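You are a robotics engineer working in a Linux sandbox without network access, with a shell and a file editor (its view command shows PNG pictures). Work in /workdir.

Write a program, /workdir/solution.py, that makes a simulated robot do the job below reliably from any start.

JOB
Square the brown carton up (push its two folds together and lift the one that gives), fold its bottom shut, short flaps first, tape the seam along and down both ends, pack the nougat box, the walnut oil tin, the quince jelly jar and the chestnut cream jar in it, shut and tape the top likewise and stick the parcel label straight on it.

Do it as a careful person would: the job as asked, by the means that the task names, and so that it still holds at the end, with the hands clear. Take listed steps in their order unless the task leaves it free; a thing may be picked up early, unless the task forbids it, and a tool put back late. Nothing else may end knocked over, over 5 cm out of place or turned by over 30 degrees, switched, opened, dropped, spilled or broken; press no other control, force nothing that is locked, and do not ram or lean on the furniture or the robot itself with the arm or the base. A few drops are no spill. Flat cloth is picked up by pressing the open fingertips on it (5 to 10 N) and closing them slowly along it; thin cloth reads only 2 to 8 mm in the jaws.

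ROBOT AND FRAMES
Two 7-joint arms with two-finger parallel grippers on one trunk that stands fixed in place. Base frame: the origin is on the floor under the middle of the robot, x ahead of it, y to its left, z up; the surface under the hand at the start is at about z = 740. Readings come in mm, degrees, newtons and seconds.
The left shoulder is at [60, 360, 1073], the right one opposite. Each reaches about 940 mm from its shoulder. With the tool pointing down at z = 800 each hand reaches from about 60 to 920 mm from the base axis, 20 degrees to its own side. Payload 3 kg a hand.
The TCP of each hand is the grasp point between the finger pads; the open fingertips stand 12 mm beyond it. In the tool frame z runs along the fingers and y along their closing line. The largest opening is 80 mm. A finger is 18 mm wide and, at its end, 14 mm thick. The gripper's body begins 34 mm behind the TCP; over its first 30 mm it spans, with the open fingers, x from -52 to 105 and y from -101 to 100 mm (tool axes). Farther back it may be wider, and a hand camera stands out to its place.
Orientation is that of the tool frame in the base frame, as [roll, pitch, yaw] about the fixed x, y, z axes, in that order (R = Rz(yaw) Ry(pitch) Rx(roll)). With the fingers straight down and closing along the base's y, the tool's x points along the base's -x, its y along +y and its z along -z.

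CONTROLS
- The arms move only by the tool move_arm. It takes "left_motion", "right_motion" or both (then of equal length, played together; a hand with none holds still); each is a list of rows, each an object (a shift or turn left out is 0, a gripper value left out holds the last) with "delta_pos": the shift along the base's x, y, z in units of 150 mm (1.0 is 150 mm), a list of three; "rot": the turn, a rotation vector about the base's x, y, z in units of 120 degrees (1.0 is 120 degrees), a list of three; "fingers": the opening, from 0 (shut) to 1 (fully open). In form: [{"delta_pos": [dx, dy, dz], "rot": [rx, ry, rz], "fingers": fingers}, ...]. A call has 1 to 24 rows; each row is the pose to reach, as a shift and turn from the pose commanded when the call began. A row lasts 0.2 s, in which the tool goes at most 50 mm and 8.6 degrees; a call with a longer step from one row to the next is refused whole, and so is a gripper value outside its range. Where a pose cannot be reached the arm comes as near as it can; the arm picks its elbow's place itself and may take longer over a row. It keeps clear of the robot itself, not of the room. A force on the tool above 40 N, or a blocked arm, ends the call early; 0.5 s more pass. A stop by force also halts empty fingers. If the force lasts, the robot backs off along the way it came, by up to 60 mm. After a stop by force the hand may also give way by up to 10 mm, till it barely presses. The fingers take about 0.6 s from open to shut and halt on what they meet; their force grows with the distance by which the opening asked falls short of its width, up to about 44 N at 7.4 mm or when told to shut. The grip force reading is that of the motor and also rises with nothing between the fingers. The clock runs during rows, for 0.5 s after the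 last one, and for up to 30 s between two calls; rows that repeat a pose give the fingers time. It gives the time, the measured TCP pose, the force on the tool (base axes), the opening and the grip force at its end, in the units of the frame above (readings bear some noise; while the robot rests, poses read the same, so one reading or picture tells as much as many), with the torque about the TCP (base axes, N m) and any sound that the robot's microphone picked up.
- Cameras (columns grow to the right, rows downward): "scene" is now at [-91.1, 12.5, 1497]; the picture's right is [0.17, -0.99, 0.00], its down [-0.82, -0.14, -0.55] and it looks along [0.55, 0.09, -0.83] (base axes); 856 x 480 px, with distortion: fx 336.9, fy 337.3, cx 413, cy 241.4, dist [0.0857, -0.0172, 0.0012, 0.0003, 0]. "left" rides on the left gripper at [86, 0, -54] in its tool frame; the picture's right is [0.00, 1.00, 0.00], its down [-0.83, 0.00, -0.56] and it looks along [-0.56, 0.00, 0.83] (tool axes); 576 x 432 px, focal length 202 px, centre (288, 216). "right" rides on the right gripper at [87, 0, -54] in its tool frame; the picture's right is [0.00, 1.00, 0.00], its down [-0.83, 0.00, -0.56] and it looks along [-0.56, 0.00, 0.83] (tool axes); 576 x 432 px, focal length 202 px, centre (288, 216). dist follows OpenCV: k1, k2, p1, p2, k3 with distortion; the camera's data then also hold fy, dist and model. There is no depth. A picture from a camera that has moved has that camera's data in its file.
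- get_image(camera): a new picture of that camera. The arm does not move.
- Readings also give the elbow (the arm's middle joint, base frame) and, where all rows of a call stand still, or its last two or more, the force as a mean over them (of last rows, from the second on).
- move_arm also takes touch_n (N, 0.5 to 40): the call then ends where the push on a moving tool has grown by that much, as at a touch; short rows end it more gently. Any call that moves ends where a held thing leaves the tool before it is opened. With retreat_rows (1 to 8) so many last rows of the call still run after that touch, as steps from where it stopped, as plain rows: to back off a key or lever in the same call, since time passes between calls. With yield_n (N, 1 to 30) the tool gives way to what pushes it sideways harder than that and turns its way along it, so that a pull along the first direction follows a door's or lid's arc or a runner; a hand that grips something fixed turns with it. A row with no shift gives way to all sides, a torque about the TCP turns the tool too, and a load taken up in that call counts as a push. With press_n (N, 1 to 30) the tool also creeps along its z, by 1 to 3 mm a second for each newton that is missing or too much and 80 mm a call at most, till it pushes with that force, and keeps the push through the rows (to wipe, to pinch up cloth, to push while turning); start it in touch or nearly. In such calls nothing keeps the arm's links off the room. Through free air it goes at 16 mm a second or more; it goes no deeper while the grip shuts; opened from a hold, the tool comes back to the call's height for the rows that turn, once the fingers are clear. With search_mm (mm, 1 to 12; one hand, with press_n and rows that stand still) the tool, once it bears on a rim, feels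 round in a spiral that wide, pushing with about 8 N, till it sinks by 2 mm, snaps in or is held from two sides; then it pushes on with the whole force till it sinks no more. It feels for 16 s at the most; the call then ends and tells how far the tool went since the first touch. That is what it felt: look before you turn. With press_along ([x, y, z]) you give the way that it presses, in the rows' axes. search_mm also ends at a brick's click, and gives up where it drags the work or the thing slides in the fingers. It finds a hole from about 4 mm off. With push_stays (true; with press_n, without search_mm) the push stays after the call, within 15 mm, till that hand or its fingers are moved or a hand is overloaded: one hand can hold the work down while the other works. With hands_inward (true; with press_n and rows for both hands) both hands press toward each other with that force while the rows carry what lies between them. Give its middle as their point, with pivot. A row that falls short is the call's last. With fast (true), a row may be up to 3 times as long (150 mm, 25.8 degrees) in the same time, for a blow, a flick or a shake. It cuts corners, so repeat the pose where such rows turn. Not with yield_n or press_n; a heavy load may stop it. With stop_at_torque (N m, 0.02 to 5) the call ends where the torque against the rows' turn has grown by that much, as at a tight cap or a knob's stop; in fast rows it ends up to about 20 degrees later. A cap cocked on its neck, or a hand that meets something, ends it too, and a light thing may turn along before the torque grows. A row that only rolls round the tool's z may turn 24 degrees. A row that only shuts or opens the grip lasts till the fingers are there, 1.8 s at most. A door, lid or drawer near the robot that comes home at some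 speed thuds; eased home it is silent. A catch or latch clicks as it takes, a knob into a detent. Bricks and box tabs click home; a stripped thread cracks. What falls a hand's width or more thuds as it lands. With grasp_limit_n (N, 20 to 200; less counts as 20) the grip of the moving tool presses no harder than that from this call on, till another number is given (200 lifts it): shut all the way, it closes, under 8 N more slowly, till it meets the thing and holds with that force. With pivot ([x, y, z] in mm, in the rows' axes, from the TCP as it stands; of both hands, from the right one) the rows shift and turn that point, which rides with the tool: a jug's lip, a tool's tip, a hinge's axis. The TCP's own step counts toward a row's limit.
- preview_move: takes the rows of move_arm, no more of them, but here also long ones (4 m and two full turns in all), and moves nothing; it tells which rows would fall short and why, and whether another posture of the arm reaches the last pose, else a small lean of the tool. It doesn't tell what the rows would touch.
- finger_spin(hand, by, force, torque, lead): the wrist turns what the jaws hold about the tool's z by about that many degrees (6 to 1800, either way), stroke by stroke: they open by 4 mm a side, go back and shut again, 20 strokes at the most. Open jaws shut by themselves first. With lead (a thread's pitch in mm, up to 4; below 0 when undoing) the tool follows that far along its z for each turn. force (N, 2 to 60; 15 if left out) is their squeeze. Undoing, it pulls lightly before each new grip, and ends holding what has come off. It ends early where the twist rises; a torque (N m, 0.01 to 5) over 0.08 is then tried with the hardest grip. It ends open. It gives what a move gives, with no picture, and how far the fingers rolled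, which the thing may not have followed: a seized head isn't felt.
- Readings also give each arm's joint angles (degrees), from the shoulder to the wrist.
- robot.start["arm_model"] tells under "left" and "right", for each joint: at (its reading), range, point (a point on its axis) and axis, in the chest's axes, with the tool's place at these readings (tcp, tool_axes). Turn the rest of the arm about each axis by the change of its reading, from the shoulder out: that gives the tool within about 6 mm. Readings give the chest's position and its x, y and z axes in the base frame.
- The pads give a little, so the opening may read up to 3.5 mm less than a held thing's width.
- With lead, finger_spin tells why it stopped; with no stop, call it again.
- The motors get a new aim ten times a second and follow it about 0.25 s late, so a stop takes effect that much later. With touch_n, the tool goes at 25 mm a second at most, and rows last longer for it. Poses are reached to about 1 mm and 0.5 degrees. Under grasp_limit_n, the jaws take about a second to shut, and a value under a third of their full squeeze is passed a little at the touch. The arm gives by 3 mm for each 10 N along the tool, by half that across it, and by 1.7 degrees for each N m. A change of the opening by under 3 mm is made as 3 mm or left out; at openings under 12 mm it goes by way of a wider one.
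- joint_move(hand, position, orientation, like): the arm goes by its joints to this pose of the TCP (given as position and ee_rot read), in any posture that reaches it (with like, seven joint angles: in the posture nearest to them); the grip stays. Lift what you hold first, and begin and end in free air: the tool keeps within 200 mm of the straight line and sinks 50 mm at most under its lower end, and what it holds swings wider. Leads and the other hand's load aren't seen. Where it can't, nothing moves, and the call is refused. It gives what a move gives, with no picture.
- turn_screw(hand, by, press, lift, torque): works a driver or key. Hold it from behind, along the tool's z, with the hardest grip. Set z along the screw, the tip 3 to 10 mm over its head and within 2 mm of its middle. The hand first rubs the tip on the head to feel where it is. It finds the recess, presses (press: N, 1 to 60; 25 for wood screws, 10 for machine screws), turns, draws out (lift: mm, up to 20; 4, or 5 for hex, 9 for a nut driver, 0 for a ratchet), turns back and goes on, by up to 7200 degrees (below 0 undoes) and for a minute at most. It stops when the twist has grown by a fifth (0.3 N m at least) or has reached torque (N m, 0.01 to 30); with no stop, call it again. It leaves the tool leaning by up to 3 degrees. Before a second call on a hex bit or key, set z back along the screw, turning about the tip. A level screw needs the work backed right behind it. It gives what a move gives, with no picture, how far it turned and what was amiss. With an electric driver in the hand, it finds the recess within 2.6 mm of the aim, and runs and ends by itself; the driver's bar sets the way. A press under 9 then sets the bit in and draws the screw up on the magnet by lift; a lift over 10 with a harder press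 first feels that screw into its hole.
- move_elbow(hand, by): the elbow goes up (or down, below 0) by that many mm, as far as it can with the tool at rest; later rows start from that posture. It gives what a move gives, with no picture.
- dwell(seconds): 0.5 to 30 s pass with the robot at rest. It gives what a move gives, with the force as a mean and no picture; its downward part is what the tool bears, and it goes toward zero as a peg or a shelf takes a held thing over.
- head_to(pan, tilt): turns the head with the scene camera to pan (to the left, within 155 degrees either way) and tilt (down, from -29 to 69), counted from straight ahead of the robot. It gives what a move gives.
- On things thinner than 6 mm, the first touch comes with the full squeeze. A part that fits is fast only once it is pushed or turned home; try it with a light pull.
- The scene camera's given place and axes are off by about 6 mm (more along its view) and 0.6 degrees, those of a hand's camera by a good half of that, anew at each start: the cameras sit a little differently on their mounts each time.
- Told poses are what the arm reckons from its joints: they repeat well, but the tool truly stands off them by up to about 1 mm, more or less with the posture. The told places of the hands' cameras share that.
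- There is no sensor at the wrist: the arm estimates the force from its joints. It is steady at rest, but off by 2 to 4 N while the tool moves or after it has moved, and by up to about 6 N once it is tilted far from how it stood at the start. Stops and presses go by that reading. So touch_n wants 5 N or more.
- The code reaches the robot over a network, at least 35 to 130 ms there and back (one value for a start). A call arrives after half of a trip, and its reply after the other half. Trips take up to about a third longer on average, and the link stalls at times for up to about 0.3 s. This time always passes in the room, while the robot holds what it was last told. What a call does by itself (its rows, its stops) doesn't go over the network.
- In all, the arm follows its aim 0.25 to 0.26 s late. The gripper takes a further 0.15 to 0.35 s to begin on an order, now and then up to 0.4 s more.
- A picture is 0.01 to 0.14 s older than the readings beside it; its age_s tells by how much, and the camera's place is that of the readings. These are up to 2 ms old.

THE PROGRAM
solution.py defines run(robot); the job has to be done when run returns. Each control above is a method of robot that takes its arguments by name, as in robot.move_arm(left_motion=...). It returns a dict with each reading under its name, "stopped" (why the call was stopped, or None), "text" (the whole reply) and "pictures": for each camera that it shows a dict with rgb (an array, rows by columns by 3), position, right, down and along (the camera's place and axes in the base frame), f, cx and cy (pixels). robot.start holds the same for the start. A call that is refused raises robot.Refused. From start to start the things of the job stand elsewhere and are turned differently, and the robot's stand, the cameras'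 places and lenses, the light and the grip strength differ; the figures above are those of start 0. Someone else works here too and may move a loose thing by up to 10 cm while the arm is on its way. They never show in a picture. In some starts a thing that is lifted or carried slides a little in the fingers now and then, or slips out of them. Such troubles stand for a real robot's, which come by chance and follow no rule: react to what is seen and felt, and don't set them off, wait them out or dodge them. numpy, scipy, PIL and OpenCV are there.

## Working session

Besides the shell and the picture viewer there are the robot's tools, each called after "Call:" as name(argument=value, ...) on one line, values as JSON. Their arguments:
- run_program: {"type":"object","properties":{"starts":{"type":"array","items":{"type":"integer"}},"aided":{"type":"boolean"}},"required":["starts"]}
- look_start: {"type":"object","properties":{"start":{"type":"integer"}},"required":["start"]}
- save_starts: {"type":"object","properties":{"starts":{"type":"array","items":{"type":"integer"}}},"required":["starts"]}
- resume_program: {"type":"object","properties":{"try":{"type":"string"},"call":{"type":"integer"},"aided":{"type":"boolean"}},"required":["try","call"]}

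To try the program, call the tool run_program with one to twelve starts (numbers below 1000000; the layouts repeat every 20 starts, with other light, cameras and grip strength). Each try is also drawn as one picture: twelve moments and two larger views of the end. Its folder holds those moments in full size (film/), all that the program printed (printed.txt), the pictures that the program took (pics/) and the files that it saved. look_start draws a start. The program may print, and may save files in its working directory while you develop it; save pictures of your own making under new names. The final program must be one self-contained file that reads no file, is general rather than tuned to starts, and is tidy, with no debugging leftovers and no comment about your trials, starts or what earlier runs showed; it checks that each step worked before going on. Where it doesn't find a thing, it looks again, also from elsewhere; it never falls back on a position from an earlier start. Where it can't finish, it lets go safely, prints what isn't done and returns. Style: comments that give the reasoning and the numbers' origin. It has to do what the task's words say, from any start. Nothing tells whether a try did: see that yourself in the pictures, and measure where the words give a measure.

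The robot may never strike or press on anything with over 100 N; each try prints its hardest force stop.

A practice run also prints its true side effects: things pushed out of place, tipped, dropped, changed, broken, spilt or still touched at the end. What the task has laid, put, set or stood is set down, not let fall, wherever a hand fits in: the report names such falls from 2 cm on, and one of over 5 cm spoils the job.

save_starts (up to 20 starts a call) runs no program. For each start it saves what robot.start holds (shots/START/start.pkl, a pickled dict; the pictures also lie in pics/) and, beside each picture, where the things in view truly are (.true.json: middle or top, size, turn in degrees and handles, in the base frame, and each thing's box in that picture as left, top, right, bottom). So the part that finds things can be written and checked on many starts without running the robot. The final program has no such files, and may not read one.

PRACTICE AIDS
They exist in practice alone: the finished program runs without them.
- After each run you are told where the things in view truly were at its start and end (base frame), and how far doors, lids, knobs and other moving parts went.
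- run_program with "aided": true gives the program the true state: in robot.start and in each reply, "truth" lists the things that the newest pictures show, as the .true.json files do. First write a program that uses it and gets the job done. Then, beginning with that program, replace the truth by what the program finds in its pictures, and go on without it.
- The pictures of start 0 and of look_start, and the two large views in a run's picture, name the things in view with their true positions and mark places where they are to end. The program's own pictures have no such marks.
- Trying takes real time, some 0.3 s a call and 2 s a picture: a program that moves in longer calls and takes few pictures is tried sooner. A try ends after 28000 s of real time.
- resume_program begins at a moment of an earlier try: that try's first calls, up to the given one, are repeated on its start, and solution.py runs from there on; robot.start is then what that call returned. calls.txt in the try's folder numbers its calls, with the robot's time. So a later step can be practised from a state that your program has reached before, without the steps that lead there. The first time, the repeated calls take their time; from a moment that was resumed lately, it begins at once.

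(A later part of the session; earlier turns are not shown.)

```bash
cd /workdir; sed -n 885,1120p src/d_job.py; cat src/e_run.py; grep -n "GOODS" -A8 src/c_things.py | head -40; sed -n '690,712p' runs/112_start135/calls.txt
```

```text
    # -------------------------------------------------------------------------------------------------- packing

    def set_long_flaps(self, low, high, outward):
        """Brings the long flaps between two angles. They spring back by 20 degrees, or by half of a wide bend."""
        def wrong(carton):
            return [side for side in ('back', 'front') if not low < carton.flap(side) < high]

        def plan(carton, sides, hand, lean):
            """The other hand's hold on a short flap, and this hand's ways along the long ones."""
            end, ways = carton.u * (1 if hand == 'right' else -1), []
            for side in sides:
                out, angle = carton.wall(side)[2], carton.flap(side)
                R = turn(carton.u, 12 * (side == 'back')) @ leaning(end, end, 15)         # away from the leaflet
                if angle >= high:                           # the fingertips push on its inner face
                    way = [place(carton.on_flap(side, a, 64, 0) + end * 50 + Z * 2, R, tip(R, 0, out - Z))
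                           for a in np.linspace(angle + 16, outward, 12)]
                else:                                       # the fingers' back pushes on its free edge
                    way = [place(carton.on_flap(side, a) + end * 50 - Z * 14, R, tip(R, 0, -out - Z))
                           for a in np.linspace(angle, 8, 8)]
                    way.insert(0, shifted(way[0], out * 14))
                ways.append([at_height(way[0], 955)] + way)                      # just over the flaps
            hinge, R = carton.middle - end * 111.7 + Z * 47, leaning(-carton.v, -carton.v, lean)
            tilt = turn(np.cross(end, Z), 15 + 4 * self.attempt)          # outward, to keep the wrists apart
            hold = [(hinge + Z * 66, R), (hinge + tilt @ Z * 66, tilt @ R)]
            whole = [shifted(ways[0][0], end * 170)] * 2 + sum(ways, [])
            return hand, hold, ways, {hand: whole, HANDS[hand == 'left']: hold + hold[1:] * (len(whole) - 2)}

        def bend(carton):
            rig = self.rig
            rig.park(*HANDS)
            plans = [plan(carton, wrong(carton)[:count], hand, lean) for count in range(len(wrong(carton)), 0, -1)
                     for hand, lean in (('right', 20), ('left', 0), ('right', 0), ('left', -15))]
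            hand, hold, ways, both = self.best((p for p in plans if rig.room(p[-1][p[0]], hand_points(0)) > 3), 9)
            holder, aside = HANDS[hand == 'left'], both[hand][0]
            bent = np.isin(SIDES, wrong(carton)[:len(ways)])
            self.expected = [carton.but(flaps=np.where(bent, outward / 2 + 1, carton.flaps))]
            rig.prepare(fingers=0, **both)
            rig.grip(holder, 30)
            rig.move(**{holder: shifted(hold[0], Z * 40)})
            rig.move(step=10, **{holder: hold[0]})
            rig.grip(holder, 0)
            down = Z * (rig.feel(holder, -Z, 13, 12, stride=2) or 12)     # pressed down, the carton stays in place
            rig.move(swing=3, **{holder: shifted(hold[1], -down)})
            rig.move(**{hand: aside})
            for way in ways:
                rig.move(**{hand: way[0]})
                rig.move(step=15, **{hand: way[1]})
                rig.move(step=8, **{hand: way[2:]})
                tr(rig, 'bent')
                rig.move(step=15, **{hand: way[-2::-1]})
            rig.move(**{hand: aside})
            rig.move(step=2, swing=3, **{holder: [shifted(hold[0], -down), hold[0]]})
            rig.grip(holder, 30)

        self.achieve('bend the long flaps', lambda c: not wrong(c), bend, tries=5)

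    def pack(self):
        self.set_long_flaps(-90, -35, outward=-95)          # spread, so that the hand's body gets down to the rim
        for name in GOODS:
            self.achieve(f'pack the {name}', lambda c: name not in self.things, lambda c: self.stow(c, name), tries=9)
        self.set_long_flaps(-32, 1, outward=-30)            # long flaps that lean in would jam the short ones

    def stowing_ways(self, name, thing):
        """Ways (hand, opening, poses) from a grip on a good to its place; it enters nearer the carton's middle.

        It travels and turns as low as things allow and rises only beside the carton, away from the table's edge.
        """
        rig, carton, packing = self.rig, self.carton, PACKING[name]
        axes, walls = turn(Z, carton.yaw), [carton.block()]
        camera = axes @ packing.camera
        for far_round, hand, (opening, grip) in product((0, 1), HANDS, self.grips(name, thing, packing, camera)[:6]):
            end = (carton.foot + axes @ packing.slot + camera * packing.offset + Z * (grip[0][2] - TABLE),
                   leaning(camera, -camera, packing.lean))
            entry = shifted(end, -axes @ unit(level(packing.slot, 0)) * (2 if name == TIN else 7))
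            load = load_points(thing, grip, opening)
            least = min(12, rig.room([grip], load, name, walls) - 1)
            for height, share in product((grip[0][2] + 15, grip[0][2] + 95, 1000), (0.6, 0.45, 0.3)):
                beside = level(between(grip, entry, share)[0], height), entry[1]
                way = swings(at_height(grip, height), beside)[far_round] + [at_height(p, 1000) for p in (beside, entry)]
                if rig.room(way[:-1], load, name, walls * int(height < 1000)) > least:
                    if rig.room(way[3:], load, name) > 10:
                        yield hand, opening, [grip] + way + [shifted(entry, Z * 110), shifted(entry, Z * 20), end]
                    break

    def fell_in(self, carton, name):
        """True if a good has slipped from the fingers over the carton, and does not lie anywhere round it."""
        walls, eyes = carton.but(shut_above=True).block(), self.eyes
        return (name in eyes.lost and walls.distance(self.things[name].foot) < 40
                and not eyes.spot(name, eyes.views, carton.foot, 300, CLEARLY, [walls]))

    def stow(self, carton, name):
        """Packs a good; if it is hemmed in, toppled or too far off for that, it is first stood in a better place."""
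        if not self.fell_in(carton, name):
            self.eyes.find(name, self.eyes.views)
            for good in set(GOODS) & set(self.things) - {name}:
                with suppress(Trouble):                     # it may be in the way, but it isn't needed yet
                    self.eyes.find(good, self.eyes.views)
            self.rig.park(*HANDS)
            try:
                self.carry(name, lambda thing: self.best(self.stowing_ways(name, thing), least=4 * (self.attempt < 2)))
            except Cramped:
                side = np.sign((self.things[name].foot - carton.foot) @ carton.u)
                return self.set_aside(name, carton.foot + carton.u * 280 * side, carton.block().points(25))
        del self.things[name]
        good_truth(self.rig, carton, name)

    # ------------------------------------------------------------------------------------------------ labelling

    def label(self):
        rig, eyes = self.rig, self.eyes

        def labelled(carton):
            shape = {'paper': [box((-45, 45), (-30, 30), carton.top[2] - TABLE + vec(0, 0.5))]}
            _, yaw, score = search(eyes.views, shape, carton.foot, 90, carton.yaw + np.arange(-30, 31, 3))
            note('  label', yaw - carton.yaw, round(score, 2))
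            if score > 0.4 and abs(yaw - carton.yaw) > 10:  # peeling it off again would spoil it
                print('The label is stuck on askew.')
            return score > 0.4

        def go_on(carton):
            feeder = self.things[FEEDER]
            drawn = bool(pinch) and search(eyes.views, {'paper': [LABEL]}, feeder.foot, 10, [feeder.yaw])[2] < 0.4
            rig.park('right')
            if not drawn:                                   # else it still clings to the finger
                feeder = eyes.find(FEEDER, eyes.glance('left', level(feeder.foot - X * 70, 940), -X) or eyes.views)
            try:
                pinches = [pinch] if drawn else product((0, -25, -38, 25), (1, -1))
                pinch[:], middle, ways = self.best(self.labelling_ways(carton, feeder, pinches), 8,
                                                   least=6 if self.attempt < 2 else 0)
            except Cramped:                                 # the carton stands too near the feeder
                foot = self.free_place(carton.foot - Y * 110, CIRCLE, FOOTING * 0.9)
                return self.shift(carton, carton.foot if foot is None else foot, -85)
            note('  option', pinch)
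            rig.grip('left', 0 if drawn else 50)
            rig.grip('right', 14)
            rig.prepare(but=FEEDER, **ways)
            if not drawn:
                self.draw_label(ways['left'])
            return self.lay_label(carton, middle, ways)

        pinch = []
        self.achieve('stick the label on', labelled, go_on, tries=7)

    @staticmethod
    def dabbing(carton, point):
        """The right fingertips on a point of the carton's top, with the wrist out of the left hand's way."""
        return place(point, leaning(carton.u, carton.u, 29), (9, 0, 12))

    def labelling_ways(self, carton, feeder, pinches):
        """Both hands' ways from the feeder to the middle of a long flap, where the leaflet shows the label.

        A pinch says how far askew the left hand comes in the label's plane, and on which side its camera is.
        """
        def holding(point, forward, slope):
            R = frame(forward * cosd(slope) - Z * sind(slope), np.cross(forward, Z) * camera)
            return place(point, R @ turn(Y, askew * camera))

        u, into = carton.u, heading(feeder.yaw + 90)
        for (askew, camera), side in product(pinches, (-37, 37)):
            end = feeder.foot + into * (LABEL_END + 16 - abs(askew) / 15) + Z * (LABEL_HEIGHT + 6)
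            middle = carton.top + carton.v * side
            draw = [holding(end + into * along + Z * up, into, 35)
                    for along, up in ((-50, 10), (0, 0), (-90, 36), (-90, 150))]
            lay = [holding(middle + u * (along - abs(askew) / 4) + Z * up, u, 48) for along, up in (
                (-8, 120), (-8, 66), (-8, 52), (-12, 46), (-16, 40), (-43, 40), (-63, 45), (-125, 80), (-125, 160))]
            right = [self.dabbing(carton, middle + by) for by in [u * 150 + Z * 100] * 9 + [u * 33] * 5 + [u * -36]]
            if (self.rig.room([shifted(draw[0], Z * 200)] + draw, hand_points(50), FEEDER, [carton.block()]) > 6
                    and self.rig.room(lay, hand_points(16)) > 3):
                yield (askew, camera), middle, {'left': draw + lay + draw[-1:] * 2, 'right': right}

    def draw_label(self, way):
        """The left hand pinches the label's free end and draws it off the feeder."""
        rig = self.rig
        rig.move(left=way[0])
        rig.move(left=way[1], step=8, wary=True)
        rig.grip('left', 0)
        label_truth(rig, 'pinched')
        rig.move(left=way[2], step=5)

    def lay_label(self, carton, middle, ways):
        """The left hand lets the label's far end down on the carton, and the right one presses it on from there."""
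        rig, way = self.rig, ways['left']

        def dab(along):
            rig.move(right=self.dabbing(carton, middle + carton.u * along + Z * 20))
            rig.slide('right', -Z * 16, step=6)
            rig.feel('right', -Z, 8, 12)

        rig.move(left=way[3:5], right=ways['right'][3:5], step=22)
        label_truth(rig, 'drawn')
        rig.move(left=way[5], step=12)
        rig.move(left=way[6:9], step=4)
        label_truth(rig, 'laid')
        dab(33)                                             # now that it sticks there, it peels off the lower finger
        rig.grip('left', 16)
        rig.move(left=way[9:11], step=4)
        rig.move(left=way[11:13], step=15)
        rig.move(left=way[13])
        for along in (12, -12, -36):
            rig.slide('right', Z * 20, step=10)
            dab(along)
        rig.slide('right', Z * 40, step=10)
        label_truth(rig, 'dabbed')

    def tidy_up(self):
        """Lets go of everything, returns the gun to where it lay, and clears the hands."""
        self.back_off()
        try:
            if self.gun_home:
                self.move_gun([(self.gun_home.foot, self.gun_home.yaw)])
        except Trouble as trouble:
            print(f'Not done: put the tape gun back ({trouble}).')
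        self.back_off()

    def steps(self):
        return [('find everything and make room', self.survey), ('square the carton up', self.square_up),
                ('fold the bottom', self.fold), ('tape the bottom', self.tape),
                ('turn the carton over', self.turn_over), ('pack the goods', self.pack), ('fold the top', self.fold),
                ('tape the top', self.tape), ('stick the label on', self.label)]


def run(robot):
    job = Job(robot)
    steps = job.steps()
    try:
        while steps:
            steps[0][1]()
            del steps[0]
    except Trouble as trouble:
        print(f'Stopped: {trouble}. Not done: ' + '; '.join(what for what, _ in steps) + '.')
    finally:
        job.tidy_up()
70:GOODS = NOUGAT, TIN, QUINCE, CHESTNUT = 'nougat box', 'walnut oil tin', 'quince jelly jar', 'chestnut cream jar'
71-LABEL_END, LABEL_HEIGHT = -71, 75                           # the label's free end on the feeder
72-LABEL = box((-30, 30), (LABEL_END, LABEL_END + 90), (LABEL_HEIGHT - 0.3, LABEL_HEIGHT))
73-HUB = drum(37, 10, 36, (53, 54))                            # the tape gun's red hub
74-TIN_FACES = [[1, 5, 7, 3], [0, 1, 3, 2], [4, 6, 7, 5], [2, 3, 7, 6]]      # its top and three sides: one has a label
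75-KINDS = {
76-    LEAFLET: Kind(Block((0, 33, 103), (422, 120, 305), turn(X, -31)), range(-120, -59, 3),
77-                  {'paper': [np.vstack([box((-211, 211), [-96], [3]), box((211, -211), [59], [265])])]}),
78-    FEEDER: Kind(Block((0, 0, 37.5), (120, 143, 75)), range(-135, -44, 5),
--
191:        for good in set(GOODS) & set(self.things) - {name}:
192-            keep *= 1 - view.covered(self.things[good].points())
193-        card = view.covered(self.screen) * (view.mask('card') > view.mask(next(iter(KINDS[name].shape))) + 0.3)
194-        view = copy(view)
195-        view.tones, view.clear, view.masks = view.tones * keep[..., None], view.clear * (1 - card), {}
196-        return view
197-
198-    def spot(self, name, views, near=None, reach=130, sure=0.3, also=()):
199-        """Looks for a thing in these views, near a place or all over the table; True if it is there."""
--
226:        self.lost |= {name} & set(GOODS) & set(self.things)
227-        places = sorted((vec(self.table.foot[0] - 150, y, TABLE) for y in (150, -150, -450)),
228-                        key=lambda place: distance(place, last))
229-        looks = []
230-        for views in chain([views], (self.overview(place, 200) for place in places)):
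231-            if self.spot(name, views, sure=CLEARLY):
232-                return self.things[name]
233-            looks.append(views)
234-        if any(self.spot(name, views, sure=sure) for sure in (0.36, 0.3) for views in looks):
--
351:            self.spot(name, views, None if name in GOODS else self.things[name].foot, 60)
352-        return Carton(numbers[18:], numbers[20], lying=True, skew=2)
690 1311.2 s move_arm
691 1316.7 s move_arm
692 1318.2 s move_arm
693 1319.4 s dwell
694 1319.4 s get_image
695 1320.6 s dwell
696 1320.7 s get_image
697 1321.7 s dwell
698 1321.8 s get_image
699 1328.8 s joint_move
700 1330.5 s move_arm
701 1335.6 s joint_move
702 1336.8 s move_arm
703 1338.6 s move_arm
704 1339.7 s dwell
705 1339.7 s get_image
706 1343.2 s move_arm
707 1345.0 s move_arm
708 1346.4 s move_arm
709 1351.8 s move_arm
710 1352.6 s move_arm
711 1354.9 s move_arm
712 1356.7 s move_arm
```

```bash
cd /workdir; Y=-220 H=190 python3 dev/check.py 112 bottom >/dev/null; cp v/a.png v/b.png; Y=-220 H=190 python3 dev/check.py 112 end >/dev/null
```

```text
(no output)
```

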